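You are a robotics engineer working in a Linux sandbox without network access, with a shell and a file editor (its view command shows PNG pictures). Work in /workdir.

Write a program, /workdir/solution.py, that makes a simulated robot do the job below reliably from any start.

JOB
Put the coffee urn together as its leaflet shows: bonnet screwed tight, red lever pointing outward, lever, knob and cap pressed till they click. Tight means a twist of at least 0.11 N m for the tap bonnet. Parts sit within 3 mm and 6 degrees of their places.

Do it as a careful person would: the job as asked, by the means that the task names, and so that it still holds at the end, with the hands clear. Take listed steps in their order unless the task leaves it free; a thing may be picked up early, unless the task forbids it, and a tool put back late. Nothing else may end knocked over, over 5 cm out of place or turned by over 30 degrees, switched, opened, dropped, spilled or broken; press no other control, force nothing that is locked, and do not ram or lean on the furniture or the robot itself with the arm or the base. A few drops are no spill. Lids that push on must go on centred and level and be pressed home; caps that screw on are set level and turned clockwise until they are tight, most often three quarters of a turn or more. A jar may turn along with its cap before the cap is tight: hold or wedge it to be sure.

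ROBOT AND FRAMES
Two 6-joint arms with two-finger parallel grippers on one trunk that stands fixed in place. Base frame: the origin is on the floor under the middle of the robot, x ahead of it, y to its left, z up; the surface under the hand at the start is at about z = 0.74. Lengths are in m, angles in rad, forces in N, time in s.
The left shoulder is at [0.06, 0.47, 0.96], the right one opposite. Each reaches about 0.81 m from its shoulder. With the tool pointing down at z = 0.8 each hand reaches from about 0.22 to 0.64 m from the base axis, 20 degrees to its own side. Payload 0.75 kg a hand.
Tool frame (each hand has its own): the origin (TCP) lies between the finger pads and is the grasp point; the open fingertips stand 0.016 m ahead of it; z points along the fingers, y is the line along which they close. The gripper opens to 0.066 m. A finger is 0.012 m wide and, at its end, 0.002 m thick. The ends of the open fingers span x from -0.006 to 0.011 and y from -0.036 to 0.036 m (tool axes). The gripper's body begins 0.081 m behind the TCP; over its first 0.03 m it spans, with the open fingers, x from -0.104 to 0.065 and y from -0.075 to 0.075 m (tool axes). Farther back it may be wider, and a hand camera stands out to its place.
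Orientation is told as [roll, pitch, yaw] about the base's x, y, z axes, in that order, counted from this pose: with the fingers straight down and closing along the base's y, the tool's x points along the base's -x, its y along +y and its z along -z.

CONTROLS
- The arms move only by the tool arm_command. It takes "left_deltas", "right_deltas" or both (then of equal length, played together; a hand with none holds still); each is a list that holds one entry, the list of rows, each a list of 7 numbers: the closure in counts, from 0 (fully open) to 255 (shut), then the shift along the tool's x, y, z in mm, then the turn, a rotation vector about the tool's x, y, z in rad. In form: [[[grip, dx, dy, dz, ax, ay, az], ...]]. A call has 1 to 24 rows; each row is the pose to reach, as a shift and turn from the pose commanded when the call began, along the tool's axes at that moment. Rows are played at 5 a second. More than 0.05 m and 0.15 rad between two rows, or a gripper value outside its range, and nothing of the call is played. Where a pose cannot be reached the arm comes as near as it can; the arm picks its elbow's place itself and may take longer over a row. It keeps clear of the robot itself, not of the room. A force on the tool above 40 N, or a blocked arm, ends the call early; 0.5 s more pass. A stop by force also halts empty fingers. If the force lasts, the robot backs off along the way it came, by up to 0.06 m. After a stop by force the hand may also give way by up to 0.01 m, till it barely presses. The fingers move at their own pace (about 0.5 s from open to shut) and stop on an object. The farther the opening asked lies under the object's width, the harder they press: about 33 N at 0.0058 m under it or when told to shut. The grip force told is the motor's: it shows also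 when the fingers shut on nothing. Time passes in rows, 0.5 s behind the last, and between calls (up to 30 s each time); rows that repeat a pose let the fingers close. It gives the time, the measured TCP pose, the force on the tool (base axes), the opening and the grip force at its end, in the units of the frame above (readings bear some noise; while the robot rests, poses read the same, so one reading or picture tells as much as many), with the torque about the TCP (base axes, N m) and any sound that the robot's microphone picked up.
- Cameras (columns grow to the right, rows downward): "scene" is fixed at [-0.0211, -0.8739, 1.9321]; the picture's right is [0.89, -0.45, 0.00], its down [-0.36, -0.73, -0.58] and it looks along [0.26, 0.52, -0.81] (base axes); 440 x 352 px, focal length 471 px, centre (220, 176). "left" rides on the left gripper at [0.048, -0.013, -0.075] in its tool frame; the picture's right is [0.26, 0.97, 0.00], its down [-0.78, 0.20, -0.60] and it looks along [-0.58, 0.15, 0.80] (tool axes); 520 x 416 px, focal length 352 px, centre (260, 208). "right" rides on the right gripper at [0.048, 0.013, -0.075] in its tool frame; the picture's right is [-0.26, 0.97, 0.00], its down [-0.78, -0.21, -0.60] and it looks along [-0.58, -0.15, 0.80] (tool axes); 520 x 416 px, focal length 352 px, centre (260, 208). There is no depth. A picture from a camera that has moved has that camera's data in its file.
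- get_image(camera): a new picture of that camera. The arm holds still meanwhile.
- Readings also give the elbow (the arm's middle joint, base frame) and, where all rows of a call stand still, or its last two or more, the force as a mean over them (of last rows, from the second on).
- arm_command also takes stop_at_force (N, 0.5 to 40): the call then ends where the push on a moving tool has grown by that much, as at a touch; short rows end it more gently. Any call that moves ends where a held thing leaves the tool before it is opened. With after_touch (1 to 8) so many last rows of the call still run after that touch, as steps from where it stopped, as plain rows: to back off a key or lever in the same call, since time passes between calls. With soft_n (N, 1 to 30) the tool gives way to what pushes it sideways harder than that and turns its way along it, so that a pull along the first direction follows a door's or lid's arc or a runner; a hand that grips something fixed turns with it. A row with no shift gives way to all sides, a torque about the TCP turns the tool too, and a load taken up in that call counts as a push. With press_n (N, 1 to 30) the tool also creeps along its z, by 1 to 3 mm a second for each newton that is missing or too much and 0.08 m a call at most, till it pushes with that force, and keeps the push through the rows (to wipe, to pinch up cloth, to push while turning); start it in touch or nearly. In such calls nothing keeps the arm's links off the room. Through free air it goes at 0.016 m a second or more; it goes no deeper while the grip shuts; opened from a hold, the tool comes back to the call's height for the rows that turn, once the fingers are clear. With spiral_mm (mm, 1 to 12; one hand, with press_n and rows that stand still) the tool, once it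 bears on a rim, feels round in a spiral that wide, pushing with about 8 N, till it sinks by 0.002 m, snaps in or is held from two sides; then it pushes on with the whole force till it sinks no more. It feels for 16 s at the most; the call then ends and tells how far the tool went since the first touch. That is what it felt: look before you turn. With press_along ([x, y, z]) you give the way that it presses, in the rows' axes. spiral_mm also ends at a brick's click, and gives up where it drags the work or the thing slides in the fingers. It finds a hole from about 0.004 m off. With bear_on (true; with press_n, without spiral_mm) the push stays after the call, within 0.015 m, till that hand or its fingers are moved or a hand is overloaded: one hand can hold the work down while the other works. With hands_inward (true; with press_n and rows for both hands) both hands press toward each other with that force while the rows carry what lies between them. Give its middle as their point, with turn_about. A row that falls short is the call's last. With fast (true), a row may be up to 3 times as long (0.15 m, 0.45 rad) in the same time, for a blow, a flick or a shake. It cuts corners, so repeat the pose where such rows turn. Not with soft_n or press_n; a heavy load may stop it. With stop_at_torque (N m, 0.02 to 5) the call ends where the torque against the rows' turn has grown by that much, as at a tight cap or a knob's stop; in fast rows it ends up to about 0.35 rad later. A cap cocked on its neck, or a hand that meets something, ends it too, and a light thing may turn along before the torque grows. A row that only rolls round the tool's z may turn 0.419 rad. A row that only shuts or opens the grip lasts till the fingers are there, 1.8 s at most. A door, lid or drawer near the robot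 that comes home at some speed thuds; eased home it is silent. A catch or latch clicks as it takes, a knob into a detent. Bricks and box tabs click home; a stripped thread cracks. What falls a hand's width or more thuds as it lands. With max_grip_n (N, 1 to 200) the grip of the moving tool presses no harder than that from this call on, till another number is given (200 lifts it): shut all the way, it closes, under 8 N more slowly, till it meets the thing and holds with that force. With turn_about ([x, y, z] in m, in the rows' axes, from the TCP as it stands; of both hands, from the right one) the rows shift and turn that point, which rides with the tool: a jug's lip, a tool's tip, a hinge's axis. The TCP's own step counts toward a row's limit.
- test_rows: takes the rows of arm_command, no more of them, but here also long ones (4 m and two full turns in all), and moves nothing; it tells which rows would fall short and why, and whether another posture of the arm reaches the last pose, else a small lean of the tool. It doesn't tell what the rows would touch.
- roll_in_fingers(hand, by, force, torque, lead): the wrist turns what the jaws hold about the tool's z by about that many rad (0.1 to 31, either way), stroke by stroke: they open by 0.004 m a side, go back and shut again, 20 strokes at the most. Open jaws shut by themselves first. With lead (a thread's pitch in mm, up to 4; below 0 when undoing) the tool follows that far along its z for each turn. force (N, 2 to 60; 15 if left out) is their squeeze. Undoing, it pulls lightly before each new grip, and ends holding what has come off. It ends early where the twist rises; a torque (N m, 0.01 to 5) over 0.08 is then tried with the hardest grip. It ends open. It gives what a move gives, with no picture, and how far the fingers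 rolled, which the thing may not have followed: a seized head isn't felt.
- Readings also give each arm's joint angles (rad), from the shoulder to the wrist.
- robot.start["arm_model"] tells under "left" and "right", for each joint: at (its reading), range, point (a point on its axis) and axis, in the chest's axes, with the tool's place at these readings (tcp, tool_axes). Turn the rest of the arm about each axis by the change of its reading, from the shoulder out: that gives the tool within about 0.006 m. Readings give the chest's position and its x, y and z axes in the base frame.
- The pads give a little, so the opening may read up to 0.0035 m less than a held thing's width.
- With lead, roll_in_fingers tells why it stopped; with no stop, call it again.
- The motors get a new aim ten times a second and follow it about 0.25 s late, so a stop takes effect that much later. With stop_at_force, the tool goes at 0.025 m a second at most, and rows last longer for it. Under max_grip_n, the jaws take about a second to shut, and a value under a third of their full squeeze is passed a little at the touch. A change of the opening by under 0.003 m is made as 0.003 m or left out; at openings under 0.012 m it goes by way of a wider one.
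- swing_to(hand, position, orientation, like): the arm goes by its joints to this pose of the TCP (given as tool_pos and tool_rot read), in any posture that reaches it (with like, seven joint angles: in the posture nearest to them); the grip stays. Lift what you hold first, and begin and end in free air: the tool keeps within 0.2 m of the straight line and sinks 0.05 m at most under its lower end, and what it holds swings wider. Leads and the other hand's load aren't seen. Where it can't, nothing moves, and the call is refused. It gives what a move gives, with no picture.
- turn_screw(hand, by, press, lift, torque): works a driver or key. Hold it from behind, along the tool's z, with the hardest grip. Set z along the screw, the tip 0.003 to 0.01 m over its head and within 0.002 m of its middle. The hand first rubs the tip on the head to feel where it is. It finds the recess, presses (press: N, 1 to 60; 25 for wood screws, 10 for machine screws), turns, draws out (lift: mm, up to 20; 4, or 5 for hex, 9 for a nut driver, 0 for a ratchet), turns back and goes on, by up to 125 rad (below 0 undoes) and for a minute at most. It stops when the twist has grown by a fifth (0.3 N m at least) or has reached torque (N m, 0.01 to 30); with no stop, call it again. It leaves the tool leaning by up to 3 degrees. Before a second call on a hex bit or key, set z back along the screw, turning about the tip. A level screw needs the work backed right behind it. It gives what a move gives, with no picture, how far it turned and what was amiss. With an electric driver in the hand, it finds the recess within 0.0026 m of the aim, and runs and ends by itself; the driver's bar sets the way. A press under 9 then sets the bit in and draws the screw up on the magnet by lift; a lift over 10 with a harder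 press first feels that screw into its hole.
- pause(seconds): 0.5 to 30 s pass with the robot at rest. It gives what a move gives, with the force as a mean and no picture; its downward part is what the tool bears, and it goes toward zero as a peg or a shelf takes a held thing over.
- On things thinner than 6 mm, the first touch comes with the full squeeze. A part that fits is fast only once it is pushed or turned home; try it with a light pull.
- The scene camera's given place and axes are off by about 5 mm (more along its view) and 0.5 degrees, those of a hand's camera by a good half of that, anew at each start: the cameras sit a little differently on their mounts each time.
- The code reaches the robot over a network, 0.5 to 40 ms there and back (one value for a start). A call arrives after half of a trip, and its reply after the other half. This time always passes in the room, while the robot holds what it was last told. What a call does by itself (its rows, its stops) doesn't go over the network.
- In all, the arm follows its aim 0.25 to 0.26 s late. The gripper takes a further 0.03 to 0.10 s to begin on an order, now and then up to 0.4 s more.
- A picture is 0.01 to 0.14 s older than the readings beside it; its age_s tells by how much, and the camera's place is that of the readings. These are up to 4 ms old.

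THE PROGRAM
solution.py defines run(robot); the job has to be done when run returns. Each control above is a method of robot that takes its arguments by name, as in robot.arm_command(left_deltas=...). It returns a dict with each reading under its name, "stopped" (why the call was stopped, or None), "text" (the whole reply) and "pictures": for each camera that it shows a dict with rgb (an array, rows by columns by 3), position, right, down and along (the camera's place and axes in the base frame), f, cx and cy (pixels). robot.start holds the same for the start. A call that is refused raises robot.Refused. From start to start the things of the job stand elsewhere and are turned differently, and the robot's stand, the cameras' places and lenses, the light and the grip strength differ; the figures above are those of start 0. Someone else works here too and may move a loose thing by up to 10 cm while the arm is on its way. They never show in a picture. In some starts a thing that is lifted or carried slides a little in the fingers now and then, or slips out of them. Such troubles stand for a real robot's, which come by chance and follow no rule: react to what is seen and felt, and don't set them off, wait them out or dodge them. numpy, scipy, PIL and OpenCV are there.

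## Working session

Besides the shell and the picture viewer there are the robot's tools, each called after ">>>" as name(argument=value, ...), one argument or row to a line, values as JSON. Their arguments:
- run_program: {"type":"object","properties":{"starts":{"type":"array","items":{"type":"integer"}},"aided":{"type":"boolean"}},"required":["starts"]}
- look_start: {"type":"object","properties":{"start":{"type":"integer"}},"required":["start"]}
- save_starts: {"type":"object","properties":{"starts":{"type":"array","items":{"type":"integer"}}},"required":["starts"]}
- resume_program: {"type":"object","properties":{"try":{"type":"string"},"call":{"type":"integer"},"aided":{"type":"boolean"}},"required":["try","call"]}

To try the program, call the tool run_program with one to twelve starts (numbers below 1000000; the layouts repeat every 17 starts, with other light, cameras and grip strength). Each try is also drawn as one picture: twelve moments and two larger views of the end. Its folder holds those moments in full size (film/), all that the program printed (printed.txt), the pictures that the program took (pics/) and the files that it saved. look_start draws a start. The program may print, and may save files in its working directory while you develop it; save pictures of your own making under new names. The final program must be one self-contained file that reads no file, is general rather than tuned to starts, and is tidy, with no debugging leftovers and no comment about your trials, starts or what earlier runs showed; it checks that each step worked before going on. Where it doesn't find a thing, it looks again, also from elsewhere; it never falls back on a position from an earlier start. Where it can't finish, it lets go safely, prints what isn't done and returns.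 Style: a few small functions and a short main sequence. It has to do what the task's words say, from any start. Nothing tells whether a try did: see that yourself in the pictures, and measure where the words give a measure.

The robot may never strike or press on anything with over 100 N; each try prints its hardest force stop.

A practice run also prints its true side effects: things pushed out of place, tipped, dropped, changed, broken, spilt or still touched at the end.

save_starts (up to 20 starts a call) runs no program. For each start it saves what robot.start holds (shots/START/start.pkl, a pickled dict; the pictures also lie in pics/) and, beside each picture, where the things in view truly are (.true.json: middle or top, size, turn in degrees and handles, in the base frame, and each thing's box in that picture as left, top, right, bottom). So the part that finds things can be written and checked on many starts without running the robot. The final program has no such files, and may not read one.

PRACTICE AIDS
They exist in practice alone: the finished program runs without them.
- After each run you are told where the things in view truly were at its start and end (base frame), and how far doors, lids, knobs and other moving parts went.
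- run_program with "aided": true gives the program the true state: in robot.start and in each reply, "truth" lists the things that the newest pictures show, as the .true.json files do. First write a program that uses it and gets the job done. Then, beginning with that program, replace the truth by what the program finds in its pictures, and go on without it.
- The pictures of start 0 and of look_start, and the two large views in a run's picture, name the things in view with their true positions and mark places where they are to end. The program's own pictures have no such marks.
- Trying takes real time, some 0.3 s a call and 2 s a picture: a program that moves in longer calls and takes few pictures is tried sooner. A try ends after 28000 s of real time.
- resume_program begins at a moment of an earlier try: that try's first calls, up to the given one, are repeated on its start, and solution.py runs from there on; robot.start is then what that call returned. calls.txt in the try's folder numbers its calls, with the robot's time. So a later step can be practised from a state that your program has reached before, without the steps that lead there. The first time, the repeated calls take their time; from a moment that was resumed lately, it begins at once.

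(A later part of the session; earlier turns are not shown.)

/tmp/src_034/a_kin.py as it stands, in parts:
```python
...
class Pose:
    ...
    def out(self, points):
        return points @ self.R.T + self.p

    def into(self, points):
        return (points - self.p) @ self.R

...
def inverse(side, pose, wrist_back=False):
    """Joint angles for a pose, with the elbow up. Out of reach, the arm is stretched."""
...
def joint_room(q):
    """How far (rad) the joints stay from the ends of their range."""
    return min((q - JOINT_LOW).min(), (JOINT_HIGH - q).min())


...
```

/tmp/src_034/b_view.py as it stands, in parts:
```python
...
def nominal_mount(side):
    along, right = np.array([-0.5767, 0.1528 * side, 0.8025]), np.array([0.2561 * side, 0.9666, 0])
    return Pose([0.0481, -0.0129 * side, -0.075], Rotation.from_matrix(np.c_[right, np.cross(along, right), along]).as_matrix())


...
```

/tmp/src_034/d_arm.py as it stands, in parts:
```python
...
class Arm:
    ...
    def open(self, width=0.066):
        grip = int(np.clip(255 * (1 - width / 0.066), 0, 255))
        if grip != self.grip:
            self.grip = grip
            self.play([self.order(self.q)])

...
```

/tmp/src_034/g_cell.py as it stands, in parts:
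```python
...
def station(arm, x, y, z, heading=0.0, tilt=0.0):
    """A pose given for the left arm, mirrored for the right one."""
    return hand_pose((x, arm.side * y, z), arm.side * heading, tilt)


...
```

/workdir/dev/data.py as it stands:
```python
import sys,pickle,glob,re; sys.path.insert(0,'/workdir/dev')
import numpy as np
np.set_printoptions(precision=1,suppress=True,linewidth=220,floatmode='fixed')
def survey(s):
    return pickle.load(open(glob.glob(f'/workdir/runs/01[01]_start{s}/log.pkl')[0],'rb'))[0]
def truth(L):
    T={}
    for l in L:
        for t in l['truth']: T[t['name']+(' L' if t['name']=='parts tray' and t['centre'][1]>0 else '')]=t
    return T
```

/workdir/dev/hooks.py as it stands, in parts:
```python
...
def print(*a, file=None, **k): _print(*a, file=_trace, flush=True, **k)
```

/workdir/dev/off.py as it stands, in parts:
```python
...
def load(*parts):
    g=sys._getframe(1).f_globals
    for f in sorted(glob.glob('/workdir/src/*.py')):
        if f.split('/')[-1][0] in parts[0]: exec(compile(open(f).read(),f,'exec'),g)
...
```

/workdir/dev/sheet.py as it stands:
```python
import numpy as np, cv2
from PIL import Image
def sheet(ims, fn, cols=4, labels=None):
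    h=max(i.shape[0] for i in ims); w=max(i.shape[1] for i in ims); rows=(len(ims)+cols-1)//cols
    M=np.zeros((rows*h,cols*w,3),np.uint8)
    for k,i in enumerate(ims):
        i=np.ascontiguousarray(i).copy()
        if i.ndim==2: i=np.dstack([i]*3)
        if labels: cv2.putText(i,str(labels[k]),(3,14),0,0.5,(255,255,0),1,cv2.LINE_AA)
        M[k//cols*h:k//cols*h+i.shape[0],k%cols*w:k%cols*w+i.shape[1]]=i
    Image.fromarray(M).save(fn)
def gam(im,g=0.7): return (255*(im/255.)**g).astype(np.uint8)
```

```bash
cd /workdir; cat dev/pv.py; for s in 168 169 170 171 172 173 182 183; do echo "$s: $(ls runs/034_start$s | tr '\n' ' ') pics $(ls runs/034_start$s/pics | grep -c png)"; done; ls runs/034_start169/film; grep -n -i "stop\|force" runs/034_start173/calls.txt | head; head -5 runs/034_start173/calls.txt
```

```text
# pv.py RUN t0 t1 | RUN n k k ..: list / show the program's own pictures (survey pictures left out)
import sys,glob,cv2,json,numpy as np
from sheet import *
d=sorted(glob.glob(f'/workdir/runs/{sys.argv[1]}*'))[-1]
T=[(float(l.split()[1]),int(l.split()[0])) for l in open(d+'/calls.txt') if 'get_image' in l]
F=[f for n,f in sorted((int(f.split('/')[-1].split('_')[0]),f) for f in glob.glob(d+'/pics/*.png')) if n]
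P=[(k,f,json.load(open(f[:-3]+'json'))) for k,f in enumerate(F)]
if sys.argv[2]=='n': S=[p for p in P if str(p[0]) in sys.argv[3:]]
else: S=[p for p in P if float(sys.argv[2])<=T[p[0]][0]<=float(sys.argv[3]) and p[2]['position'][2]<1.045]
print(' '.join(f"{n}{f.split('_')[-1][0]}@{T[n][0]:.0f}#{T[n][1]}" for n,f,j in S))
if len(S)<=24:
    size=520 if len(S)<=3 else 390 if len(S)<=12 else 260
    sheet([cv2.resize(gam(cv2.imread(f)[::-1,::-1,::-1].copy()),(size,size*4//5),interpolation=cv2.INTER_AREA) for n,f,j in S],'/workdir/view/a.png',min(len(S),1560//size),[f"{n}{f.split('_')[-1][0]} {T[n][0]:.0f}s" for n,f,j in S])
168: calls.txt film film.png pics printed.txt solution.py  pics 191
169: calls.txt film film.png pics printed.txt solution.py  pics 187
170: calls.txt film film.png pics printed.txt solution.py  pics 187
171: calls.txt film film.png pics printed.txt solution.py  pics 159
172: calls.txt film film.png pics printed.txt solution.py  pics 164
173: calls.txt film film.png pics printed.txt solution.py  pics 171
182: calls.txt film film.png pics printed.txt solution.py  pics 261
183: calls.txt film film.png pics printed.txt solution.py  pics 179
00_0s.png
01_44s.png
02_93s.png
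03_178s.png
04_247s.png
05_346s.png
06_527s.png
07_726s.png
08_944s.png
09_1121s.png
10_1311s.png
11_1458s.png
1 0.9 s arm_command
2 1.8 s arm_command
3 2.6 s swing_to
4 7.1 s arm_command
5 7.8 s swing_to
```

View /workdir/runs/034_start169/film.png

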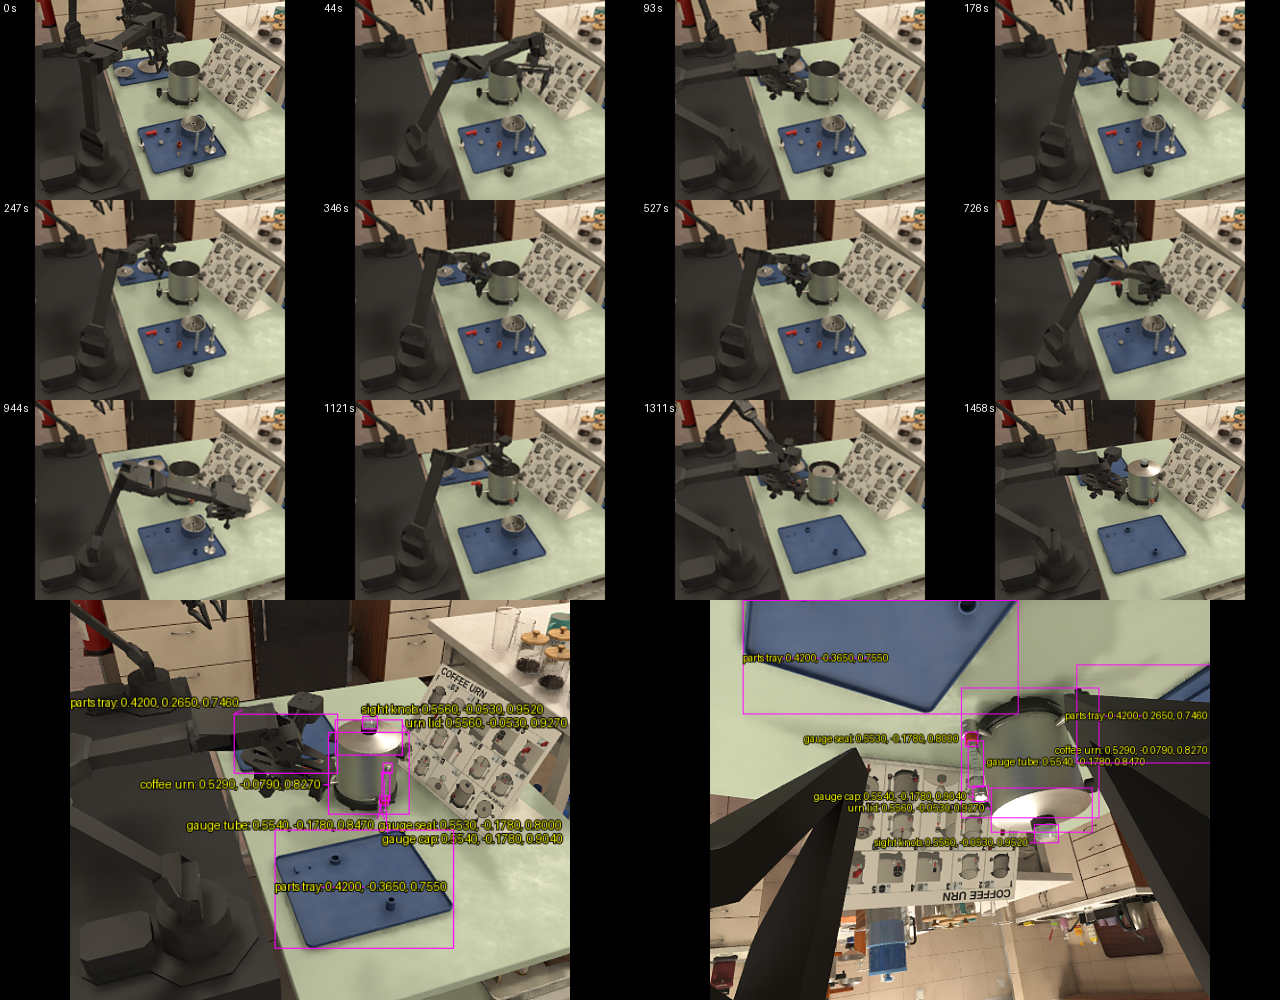

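```bash
cd /workdir/dev; for s in 169 182; do python3 pv.py 034_start$s 0 3000; done; cat ../runs/034_start173/printed.txt; awk '{print $4}' ../runs/034_start173/calls.txt | sort | uniq -c; grep -v "arm_command$\|get_image$\|swing_to$" ../runs/034_start173/calls.txt | head
```

```text
21r@133#53 22r@134#55 23r@145#59 24r@147#61 26r@161#69 27r@164#72 28r@191#93 29r@192#95 30r@196#97 31r@198#99 32r@206#103 33r@208#105 35r@221#113 36r@223#115 37r@249#136 38r@251#138 39r@256#140 40r@257#142 41r@270#147 42r@272#149 44r@289#158 45r@293#162 46r@323#185 47r@341#197 48r@356#207 49r@367#215 50r@378#222 51r@389#230 52r@400#238 53r@410#245 54r@420#252 55r@430#259 56r@441#266 57r@451#273 58r@461#280 59r@472#288 60r@483#296 61r@494#304 62r@504#311 63r@516#319 64r@526#326 65r@539#335 66r@552#345 67r@564#353 68r@575#360 69r@586#368 70r@599#378 71r@601#380 72r@608#382 73r@610#384 74r@615#387 75r@617#389 77r@629#396 78r@631#398 79r@651#414 80r@653#416 81r@663#420 82r@664#422 83r@677#427 84r@679#429 86r@698#440 87r@703#444 88r@721#459 89l@726#461 90l@728#463 91r@770#494 92r@772#496 93r@776#498 94r@778#500 95r@783#503 96r@785#505 98r@799#514 99r@802#517 100r@837#544 101r@839#546 104r@857#554 105r@859#556 107r@877#567 108r@883#572 111r@918#597 112r@919#599 113r@931#605 114r@933#607 138r@1077#669 139r@1079#671 140r@1090#677 141r@1092#679 144r@1134#709 145r@1136#711 146r@1142#713 147r@1144#715 148r@1154#720 149r@1157#722 151r@1172#731 152r@1176#735 153r@1211#764 154r@1213#766 156l@1228#772 157l@1230#774 158l@1240#779 159l@1242#781 161l@1260#791 162l@1266#796 163l@1284#811 164l@1286#813 165l@1292#815 166l@1294#817 167l@1306#823 168l@1308#825 170l@1326#836 171l@1330#839 174l@1359#861 175l@1361#863 176l@1375#869 177l@1377#871 179l@1394#881 180l@1399#885 181l@1410#894 182l@1443#921 183l@1445#923
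41r@255#101 42r@257#103 44r@270#107 45r@272#109 46r@277#112 47r@280#114 49r@296#125 50r@302#130 51r@333#156 52r@335#158 53r@340#160 54r@342#162 55r@349#166 56r@351#168 58r@365#177 59r@371#182 60r@391#198 61r@393#200 62r@400#202 63r@402#204 64r@417#210 65r@419#212 67r@438#222 68r@444#227 69r@459#239 70r@472#248 71r@482#255 72r@493#263 73r@504#270 74r@518#280 75r@532#289 76r@542#296 77r@553#303 78r@564#311 79r@575#318 80r@588#327 81r@600#336 82r@610#343 83r@621#351 84r@634#360 85r@644#367 86r@655#375 87r@665#382 88r@675#389 89r@686#396 90r@697#403 91r@707#410 92r@722#420 93r@724#422 94r@732#424 95r@734#426 96r@739#429 97r@741#431 99r@754#439 100r@760#444 101r@775#455 102r@846#509 103r@847#511 104r@863#515 105r@865#517 106r@875#522 107r@878#524 109r@894#533 110r@898#536 111r@920#555 112l@925#557 113l@927#559 114r@962#585 115r@964#587 116r@968#589 117r@970#591 118r@979#595 119r@981#597 121r@997#607 122r@999#609 123r@1030#634 124r@1032#636 125r@1042#639 126r@1044#641 127r@1054#646 128r@1056#648 130r@1076#660 131r@1080#664 132r@1104#684 133r@1106#686 134r@1110#688 135r@1112#690 136r@1124#696 137r@1126#698 161r@1275#760 162r@1277#762 163r@1290#768 164r@1292#770 167r@1336#801 168r@1338#803 169r@1360#808 170r@1362#810 191r@1492#864 192r@1494#866 193r@1514#869 194r@1516#871 195r@1526#878 199l@1560#899 200l@1562#901 208l@1654#970 209l@1656#972 212l@1678#987 217l@1719#1018 218l@1722#1020 221l@1739#1033 251l@1918#1118 252l@1920#1120 255l@1944#1135
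The urn is assembled.
    772 arm_command
    168 get_image
      4 swing_to
```

```bash
cd /workdir/dev; python3 pv.py 034_start169 n 81 82 144 152 153 163 164 173 174 178 182 183
```

```text
81r@663#420 82r@664#422 144r@1134#709 152r@1176#735 153r@1211#764 163l@1284#811 164l@1286#813 173l@1354#859 174l@1359#861 178r@1392#879 182l@1443#921 183l@1445#923
```

View /workdir/view/a.png

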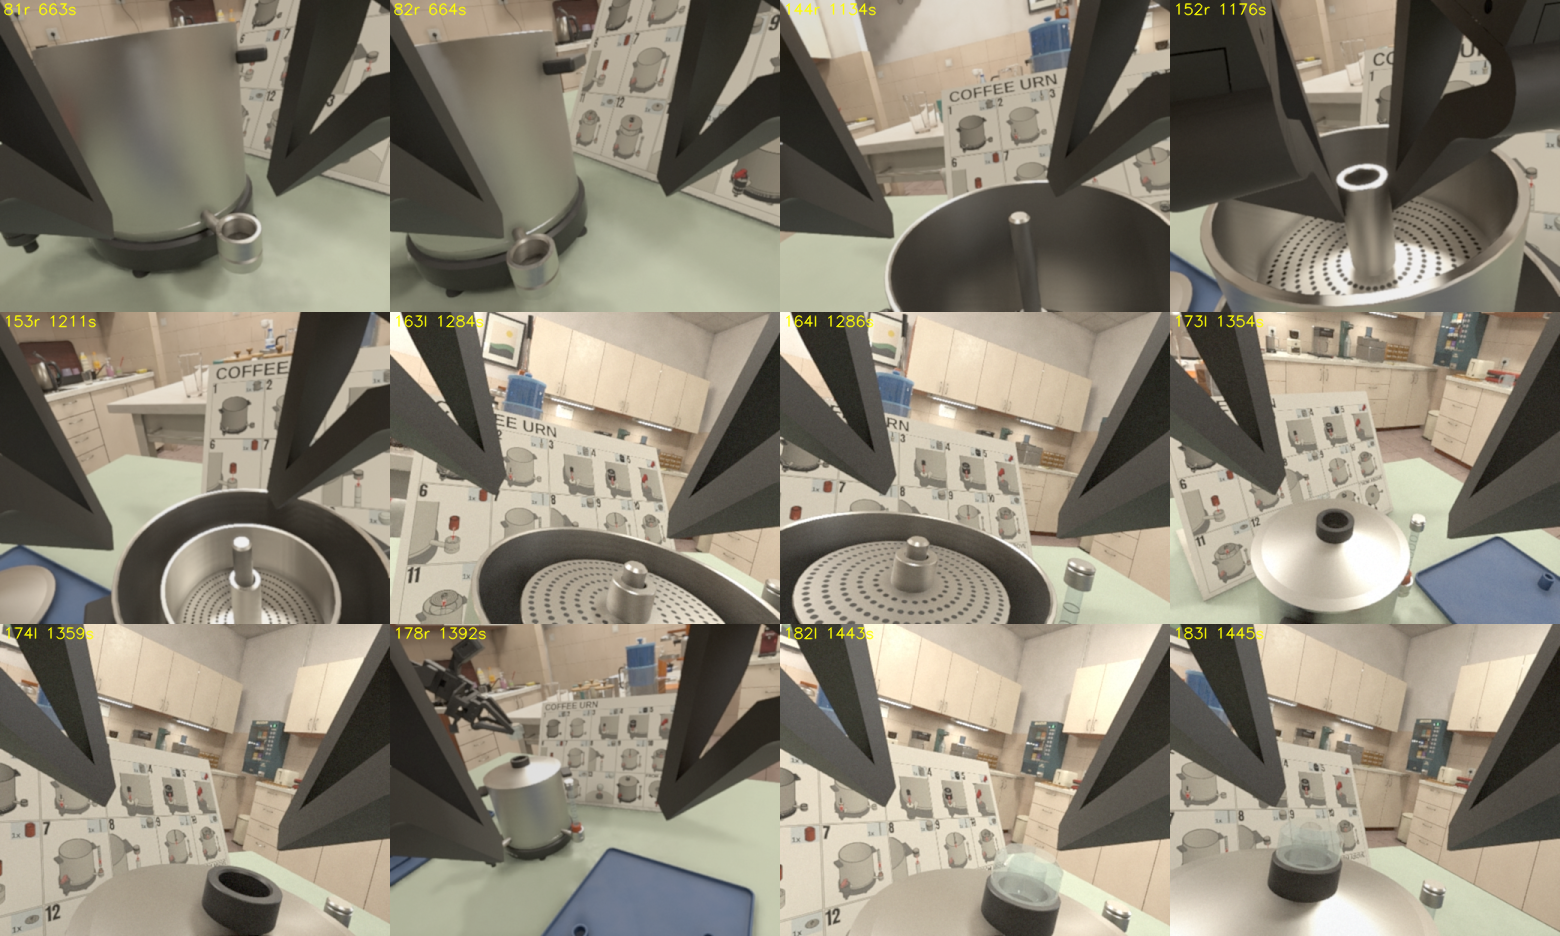

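```bash
cd /workdir/dev; python3 pv.py 034_start169 n 79 80 116 117 127 155; cp ../view/a.png ../view/b.png; python3 pv.py 034_start182 n 102 103 230 231 240 241; python3 - <<'E'
import cv2,numpy as np
a,b=cv2.imread('/workdir/view/b.png'),cv2.imread('/workdir/view/a.png')
print(a.shape,b.shape)
cv2.imwrite('/workdir/view/a.png',cv2.resize(np.vstack([a,b]),None,fx=.8,fy=.8,interpolation=cv2.INTER_AREA))
E
```

```text
79r@651#414 80r@653#416 116r@959#623 117r@964#625 127l@1006#646 155r@1226#770
102r@846#509 103r@847#511 230r@1798#1071 231r@1802#1073 240l@1840#1092 241l@1844#1094
(624, 1560, 3) (624, 1560, 3)
```

View /workdir/view/a.png

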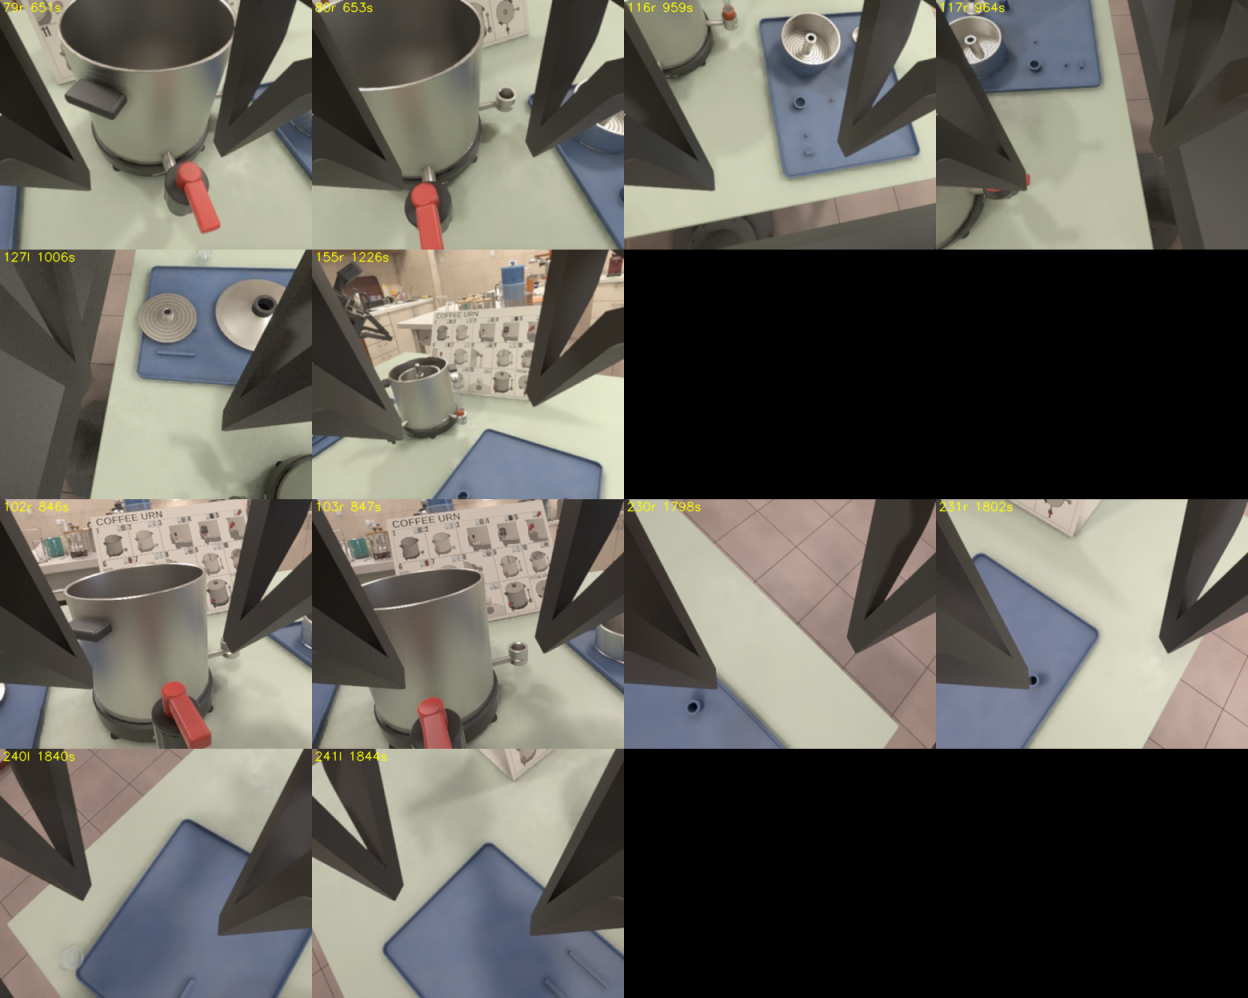

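```bash
cd /workdir/dev; python3 pv.py 034_start182 n 136 137 161 162 163 164 165 166 167 168 169 170 191 192 193 194 195 196 197 198 199 200 221 222; sed -n '696,704p;808,816p;1030,1045p' ../runs/034_start182/calls.txt | tr '\n' ';'
```

```text
136r@1124#696 137r@1126#698 161r@1275#760 162r@1277#762 163r@1290#768 164r@1292#770 165l@1312#781 166r@1313#783 167r@1336#801 168r@1338#803 169r@1360#808 170r@1362#810 191r@1492#864 192r@1494#866 193r@1514#869 194r@1516#871 195r@1526#878 196r@1549#890 197l@1550#892 198l@1552#894 199l@1560#899 200l@1562#901 221l@1739#1033 222l@1763#1052
696 1123.8 s get_image;697 1126.0 s arm_command;698 1126.0 s get_image;699 1127.7 s arm_command;700 1129.0 s arm_command;701 1130.3 s arm_command;702 1131.6 s arm_command;703 1133.4 s arm_command;704 1134.3 s arm_command;808 1360.2 s get_image;809 1362.3 s arm_command;810 1362.3 s get_image;811 1363.9 s arm_command;812 1365.2 s arm_command;813 1366.5 s arm_command;814 1368.0 s arm_command;815 1368.9 s arm_command;816 1370.8 s arm_command;1030 1736.2 s arm_command;1031 1737.7 s arm_command;1032 1739.0 s arm_command;1033 1739.0 s get_image;1034 1740.6 s arm_command;1035 1742.0 s arm_command;1036 1743.3 s arm_command;1037 1744.8 s arm_command;1038 1746.1 s arm_command;1039 1747.4 s arm_command;1040 1748.7 s arm_command;1041 1750.1 s arm_command;1042 1751.4 s arm_command;1043 1752.7 s arm_command;1044 1753.8 s arm_command;1045 1754.9 s arm_command;
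```

View /workdir/view/a.png

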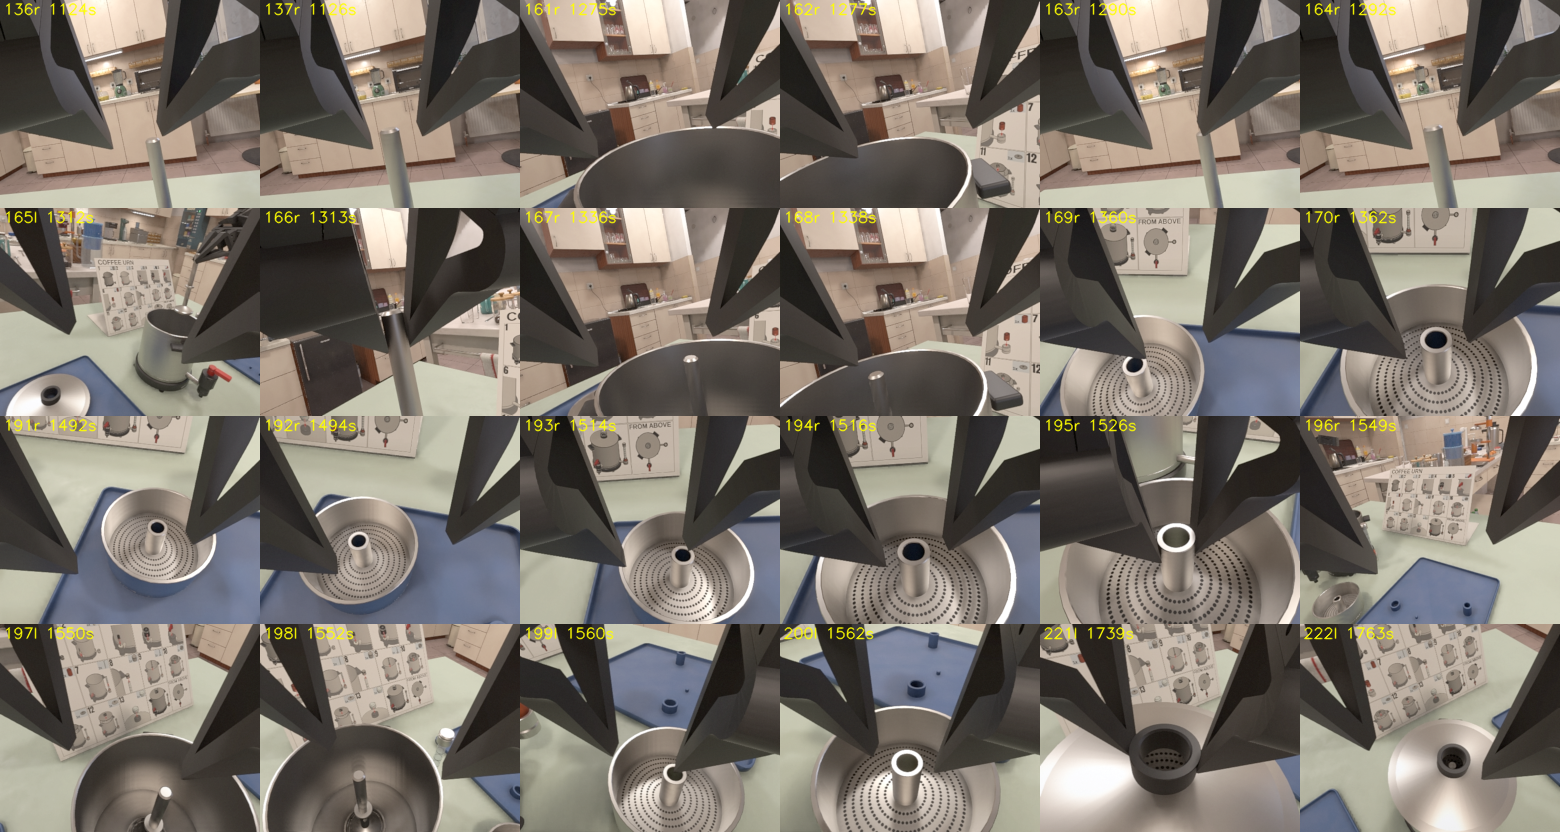

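```bash
cd /workdir/dev; python3 pv.py 034_start182 n 222 223 244 245 246 247 248 249 250 251 252 253; python3 - <<'E'
import json,glob,numpy as np
d='/workdir/runs/034_start182'
F=[f for n,f in sorted((int(f.split('/')[-1].split('_')[0]),f) for f in glob.glob(d+'/pics/*.png')) if n]
for k in (222,223,244,245,246,247,248):
    j=json.load(open(F[k][:-3]+'json'));print(k,np.round(j['position'],3),np.round(j['along'],2))
E
```

```text
222l@1763#1052 223l@1765#1054 244r@1891#1101 245l@1893#1103 246l@1895#1105 247l@1898#1107 248l@1900#1109 249l@1904#1111 250l@1906#1113 251l@1918#1118 252l@1920#1120 253r@1937#1128
222 [0.413 0.189 1.139] [ 0.46 -0.3  -0.84]
223 [0.37  0.148 1.142] [ 0.46 -0.3  -0.84]
244 [ 0.209 -0.462  1.124] [ 0.76  0.54 -0.36]
245 [0.414 0.194 1.14 ] [ 0.46 -0.3  -0.84]
246 [0.372 0.152 1.138] [ 0.46 -0.3  -0.84]
247 [0.362 0.248 1.157] [ 0.61 -0.46 -0.64]
248 [0.321 0.208 1.157] [ 0.62 -0.46 -0.64]
```

View /workdir/view/a.png

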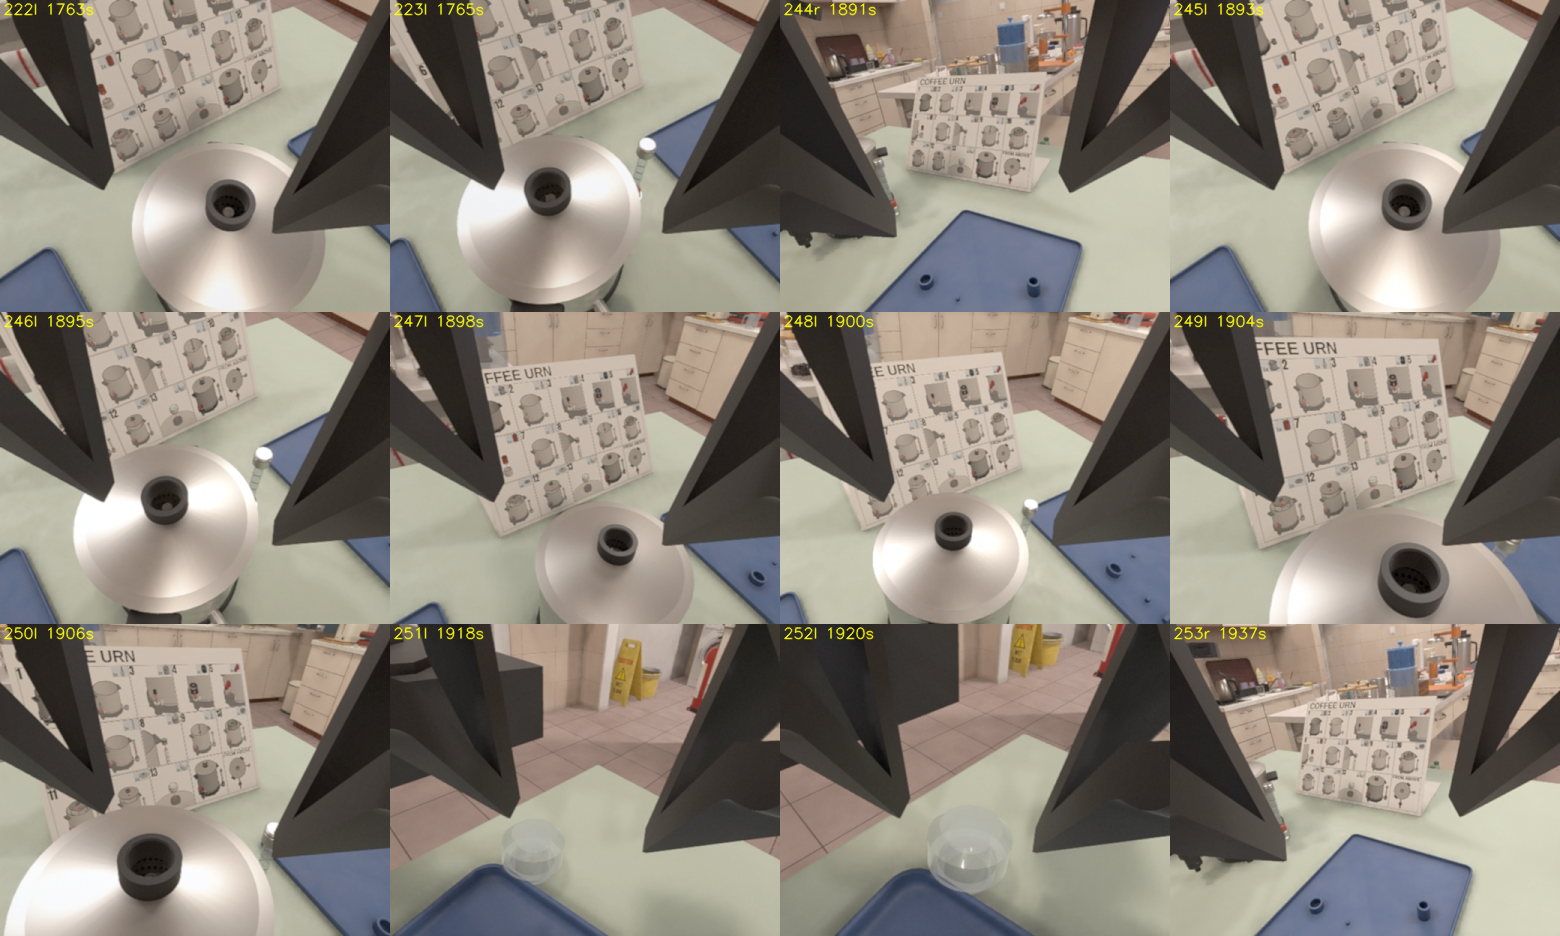

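```bash
cd /workdir; for r in 022 023 027 028 029 030; do for d in runs/${r}_*; do [ -f $d/trace.txt ] && echo "$(basename $d): $(grep -ih "^trouble\|slipped\|^[a-z]*: " $d/trace.txt | cut -c1-90 | tr '\n' '|')"; done; done | grep -v ": $" | cut -c1-260; for d in runs/031_* runs/034_*; do echo "$(basename $d): $(cat $d/printed.txt | tr '\n' '|' | cut -c1-250)"; done; echo; grep -h -B3 "INSPECT lid" runs/02[79]*/trace.txt | grep -v "  fit" | grep "expect urn\|INSPECT" | cut -c1-170
```

```text
022_start71: knob: the knob has shifted in the fingers|
022_start75: bonnet: the bonnet is not where it was|bonnet: the bonnet is not where it was|bonnet: the right arm was stopped: stopped in row 3 (right hand): the force on the tool pa|bonnet: the bonnet was not found|bonnet: the bonnet is not where it was|bonnet
022_start77: spring: the spring is not where it was|lid: the left arm cannot look at the urn|lid: the left arm cannot look at the urn|lid: the left arm cannot look at the urn|lid: the left arm cannot look at the urn|lid: the left arm cannot look at the urn|lid
023_start76: spring: the spring slipped out of the fingers|pump: the pump slipped out of the fingers|
023_start79: lever: the lever has shifted in the fingers|
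023_start80: spring: the spring is not where it was|knob: the knob is not where it was|knob: the knob is not where it was|knob: the knob is not where it was|
023_start81: seal: the seal is not where it was|
023_start83: lever: the lever slipped out of the fingers|lever: the lever is not where it was|lever: the lever cannot be brought into a good grip|lever: the fingers missed the lever|lever: the lever cannot be brought into a good grip|lever: the lever was not f
023_start84: seal: the seal slipped out of the fingers|
023_start88: bonnet: the bonnet is not where it was|bonnet: the views disagree about a tray|
027_start125: knob: the knob does not go in|
027_start130: basket: the basket slipped out of the fingers|
028_start132: knob: the left arm did not get where it should|
028_start134: bonnet: the right arm did not get where it should|bonnet: the bonnet is not where it was|bonnet: the bonnet was not found|bonnet: the bonnet was not found|bonnet: the bonnet is not where it was|bonnet: the bonnet was not found|bonnet: the bonnet 
028_start139: lever: the lever does not sit right|
028_start143: cap: the cap is not where it was|
029_start144: seal: the seal is not where it was|
029_start156: seal: the seal is not where it was|
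031_start160: The urn is assembled.|
031_start161: The urn is assembled.|
031_start162: The urn is assembled.|
031_start163: The urn is assembled.|
031_start164: spreader: the spreader does not sit right|The urn is assembled.|
031_start165: seal: the seal is not where it was|seal: the right arm has no clear way|seal: the urn is not where it was|The urn is assembled.|
031_start166: seal: the fingers missed the seal|seal: the fingers missed the seal|seal: the fingers missed the seal|seal: the seal slipped out of the fingers|seal: the fingers missed the seal|seal: the fingers missed the seal|seal: the seal slipped out of the fing
031_start167: The urn is assembled.|
034_start168: lever: the lever is not where it was|The urn is assembled.|
034_start169: pump: the pump slipped out of the fingers|The urn is assembled.|
034_start170: plunger: the urn is not where it was|The urn is assembled.|
034_start171: The urn is assembled.|
034_start172: The urn is assembled.|
034_start173: The urn is assembled.|
034_start182: plunger: the urn has been moved|pump: the pump slipped out of the fingers|basket: the basket slipped out of the fingers|lid: the urn is not where it was|The urn is assembled.|
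034_start183: The urn is assembled.|

 INSPECT lid True 0.25 d[ 0.7 -0.0 -0.2] lean 0.6 yaw -0 fast False TRUE v145 d[-0.3  0.0  1.3] tilt 0 yaw -163 urn [564.0  23.0] -94.0 0
 INSPECT lid True 0.25 d[-0.2  0.7  0.3] lean 0.5 yaw -0 fast False TRUE v145 d[-0.3  0.4  1.3] tilt 0 yaw -31 urn [529.0 -84.0] -99.0 0
 INSPECT lid True 0.52 d[ 0.8  0.4 -1.3] lean 0.4 yaw -0 fast False TRUE v149 d[-0.1  0.0  1.3] tilt 0 yaw 57 urn [558.0 -19.0] -92.0 0
 INSPECT lid True 3.87 d[ -5.4   1.5 -10.2] lean 1.3 yaw -0 fast False TRUE v168 d[ 1.3 -0.5  1.3] tilt 0 yaw 76 urn [530.0  34.0] -103.0 0
 INSPECT lid True 2.07 d[ 5.6 -1.9  2.0] lean 4.9 yaw -0 fast False TRUE v171 d[ 5.9 -2.5  6.3] tilt 6 yaw 76 urn [530.0  34.0] -103.0 0
 INSPECT lid True 0.64 d[-0.6  0.0 -1.8] lean 0.6 yaw -0 fast False TRUE v174 d[ 0.3 -0.7  1.3] tilt 0 yaw 75 urn [530.0  34.0] -103.0 0
 INSPECT lid True 0.33 d[-0.0  0.3 -1.0] lean 0.1 yaw 0 fast False TRUE v156 d[-0.1  0.9  1.3] tilt 0 yaw 64 urn [531.0  -2.0] -100.0 0
 INSPECT lid True 0.28 d[-0.2  0.5 -0.6] lean 0.4 yaw -0 fast False TRUE v154 d[-0.0 -1.0  1.3] tilt 0 yaw 60 urn [512.0  13.0] -90.0 0
 INSPECT lid True 0.28 d[-0.1  0.3 -0.8] lean 0.1 yaw -0 fast False TRUE v175 d[ 0.5 -0.2  1.3] tilt 0 yaw -74 urn [525.0  29.0] -104.0 0
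 INSPECT lid True 0.42 d[ 0.5 -0.5 -1.1] lean 0.2 yaw -0 fast False TRUE v186 d[ 0.4 -1.4  1.3] tilt 0 yaw -107 urn [569.0 109.0] -93.0 0
 INSPECT lid True 0.27 d[-0.7  0.3  0.3] lean 0.2 yaw 0 fast False TRUE v144 d[0.0 0.0 1.3] tilt 0 yaw -157 urn [559.0  21.0] -90.0 0
 INSPECT lid True 0.19 d[-0.0 -0.2 -1.7] lean 0.2 yaw 0 fast False TRUE v200 d[ 1.0 -2.1  1.3] tilt 0 yaw 76 urn [527.0  34.0] -104.0 0
 INSPECT lid True 0.16 d[ 0.3 -0.1 -1.3] lean 0.1 yaw 0 fast False TRUE v160 d[ 0.5 -0.2  1.3] tilt 0 yaw 66 urn [533.0  -0.0] -104.0 0
 INSPECT lid True 0.26 d[ 0.3 -0.4 -2.0] lean 0.1 yaw 0 fast False TRUE v154 d[ 1.8 -0.9  1.3] tilt 0 yaw -75 urn [524.0  28.0] -104.0 0
 INSPECT lid True 0.24 d[-0.6 -0.3 -1.0] lean 0.3 yaw -0 fast False TRUE v185 d[-1.0 -1.2  1.3] tilt 0 yaw -120 urn [577.0 115.0] -84.0 0
 INSPECT lid True 0.36 d[ 0.5  0.9 -1.2] lean 0.5 yaw 0 fast False TRUE v161 d[ 0.6 -0.7  1.3] tilt 0 yaw 123 urn [580.0  61.0] -87.0 0
 INSPECT lid True 0.19 d[ 0.3  0.5 -0.1] lean 0.2 yaw 0 fast False TRUE v160 d[ 0.8 -0.4  1.3] tilt 0 yaw -75 urn [575.0   3.0] -99.0 0
 INSPECT lid True 0.44 d[0.0 0.8 1.1] lean 0.8 yaw -0 fast False TRUE v177 d[-0.5  1.0  1.3] tilt 0 yaw 47 urn [535.0 -86.0] -73.0 0
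```

```bash
cd /workdir/dev; cat > t55.py <<'E'
from off import *
load('abcdefghij')
class A:
    side=1;mount=nominal_mount(1)
for P in [(0.27,0.42,1.08,-0.8,0.5),(0.27,0.42,1.08,-1.0,0.5),(0.27,0.42,1.08,-1.15,0.5),(0.27,0.42,1.08,-1.2,0.6),(0.27,0.42,1.08,-1.2,0.7),(0.28,0.40,1.08,-1.2,0.6)]:
    h=station(A,*P);q=inverse(1,h);cam=h@A.mount
    def px(p):
        l=cam.into(np.array(p));return np.round(np.array([260,208])+352*l[:2]/l[2]).astype(int)
    print(P,np.round(q,2),'room %.2f'%joint_room(q))
    print('    urns',[tuple(px((x,y,.83))) for x,y in [(.44,-.1),(.44,0),(.47,.11),(.55,-.1),(.57,0),(.58,.12)]])
    print('    tips',[tuple(px(h.out(np.array([.003,s*.033,.016])))) for s in (-1,1)])
E
python3 t55.py
```

```text
(0.27, 0.42, 1.08, -0.8, 0.5) [-0.1 -0.7  2.2  0.4  1.4 -0.9] room 0.76
    urns [(np.int64(76), np.int64(159)), (np.int64(112), np.int64(145)), (np.int64(176), np.int64(138)), (np.int64(129), np.int64(189)), (np.int64(173), np.int64(184)), (np.int64(228), np.int64(174))]
    tips [(np.int64(146), np.int64(122)), (np.int64(369), np.int64(175))]
(0.27, 0.42, 1.08, -1.0, 0.5) [-0.2 -0.7  2.2  0.5  1.5 -1.2] room 0.67
    urns [(np.int64(140), np.int64(182)), (np.int64(169), np.int64(165)), (np.int64(226), np.int64(153)), (np.int64(188), np.int64(205)), (np.int64(228), np.int64(197)), (np.int64(279), np.int64(182))]
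    tips [(np.int64(146), np.int64(122)), (np.int64(369), np.int64(175))]
(0.27, 0.42, 1.08, -1.15, 0.5) [-0.2 -0.6  2.1  0.5  1.5 -1.4] room 0.61
    urns [(np.int64(183), np.int64(195)), (np.int64(209), np.int64(177)), (np.int64(262), np.int64(159)), (np.int64(231), np.int64(214)), (np.int64(268), np.int64(204)), (np.int64(318), np.int64(185))]
    tips [(np.int64(146), np.int64(122)), (np.int64(369), np.int64(175))]
(0.27, 0.42, 1.08, -1.2, 0.6) [-0.3 -0.6  2.2  0.6  1.6 -1.5] room 0.58
    urns [(np.int64(204), np.int64(168)), (np.int64(228), np.int64(150)), (np.int64(281), np.int64(132)), (np.int64(252), np.int64(186)), (np.int64(289), np.int64(176)), (np.int64(339), np.int64(157))]
    tips [(np.int64(146), np.int64(122)), (np.int64(369), np.int64(175))]
(0.27, 0.42, 1.08, -1.2, 0.7) [-0.4 -0.6  2.2  0.7  1.6 -1.6] room 0.56
    urns [(np.int64(210), np.int64(137)), (np.int64(235), np.int64(119)), (np.int64(289), np.int64(102)), (np.int64(258), np.int64(156)), (np.int64(296), np.int64(147)), (np.int64(348), np.int64(129))]
    tips [(np.int64(146), np.int64(122)), (np.int64(369), np.int64(175))]
(0.28, 0.4, 1.08, -1.2, 0.6) [-0.2 -0.6  2.1  0.6  1.5 -1.4] room 0.65
    urns [(np.int64(203), np.int64(162)), (np.int64(229), np.int64(143)), (np.int64(284), np.int64(124)), (np.int64(253), np.int64(182)), (np.int64(291), np.int64(171)), (np.int64(344), np.int64(151))]
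    tips [(np.int64(146), np.int64(122)), (np.int64(369), np.int64(175))]
```

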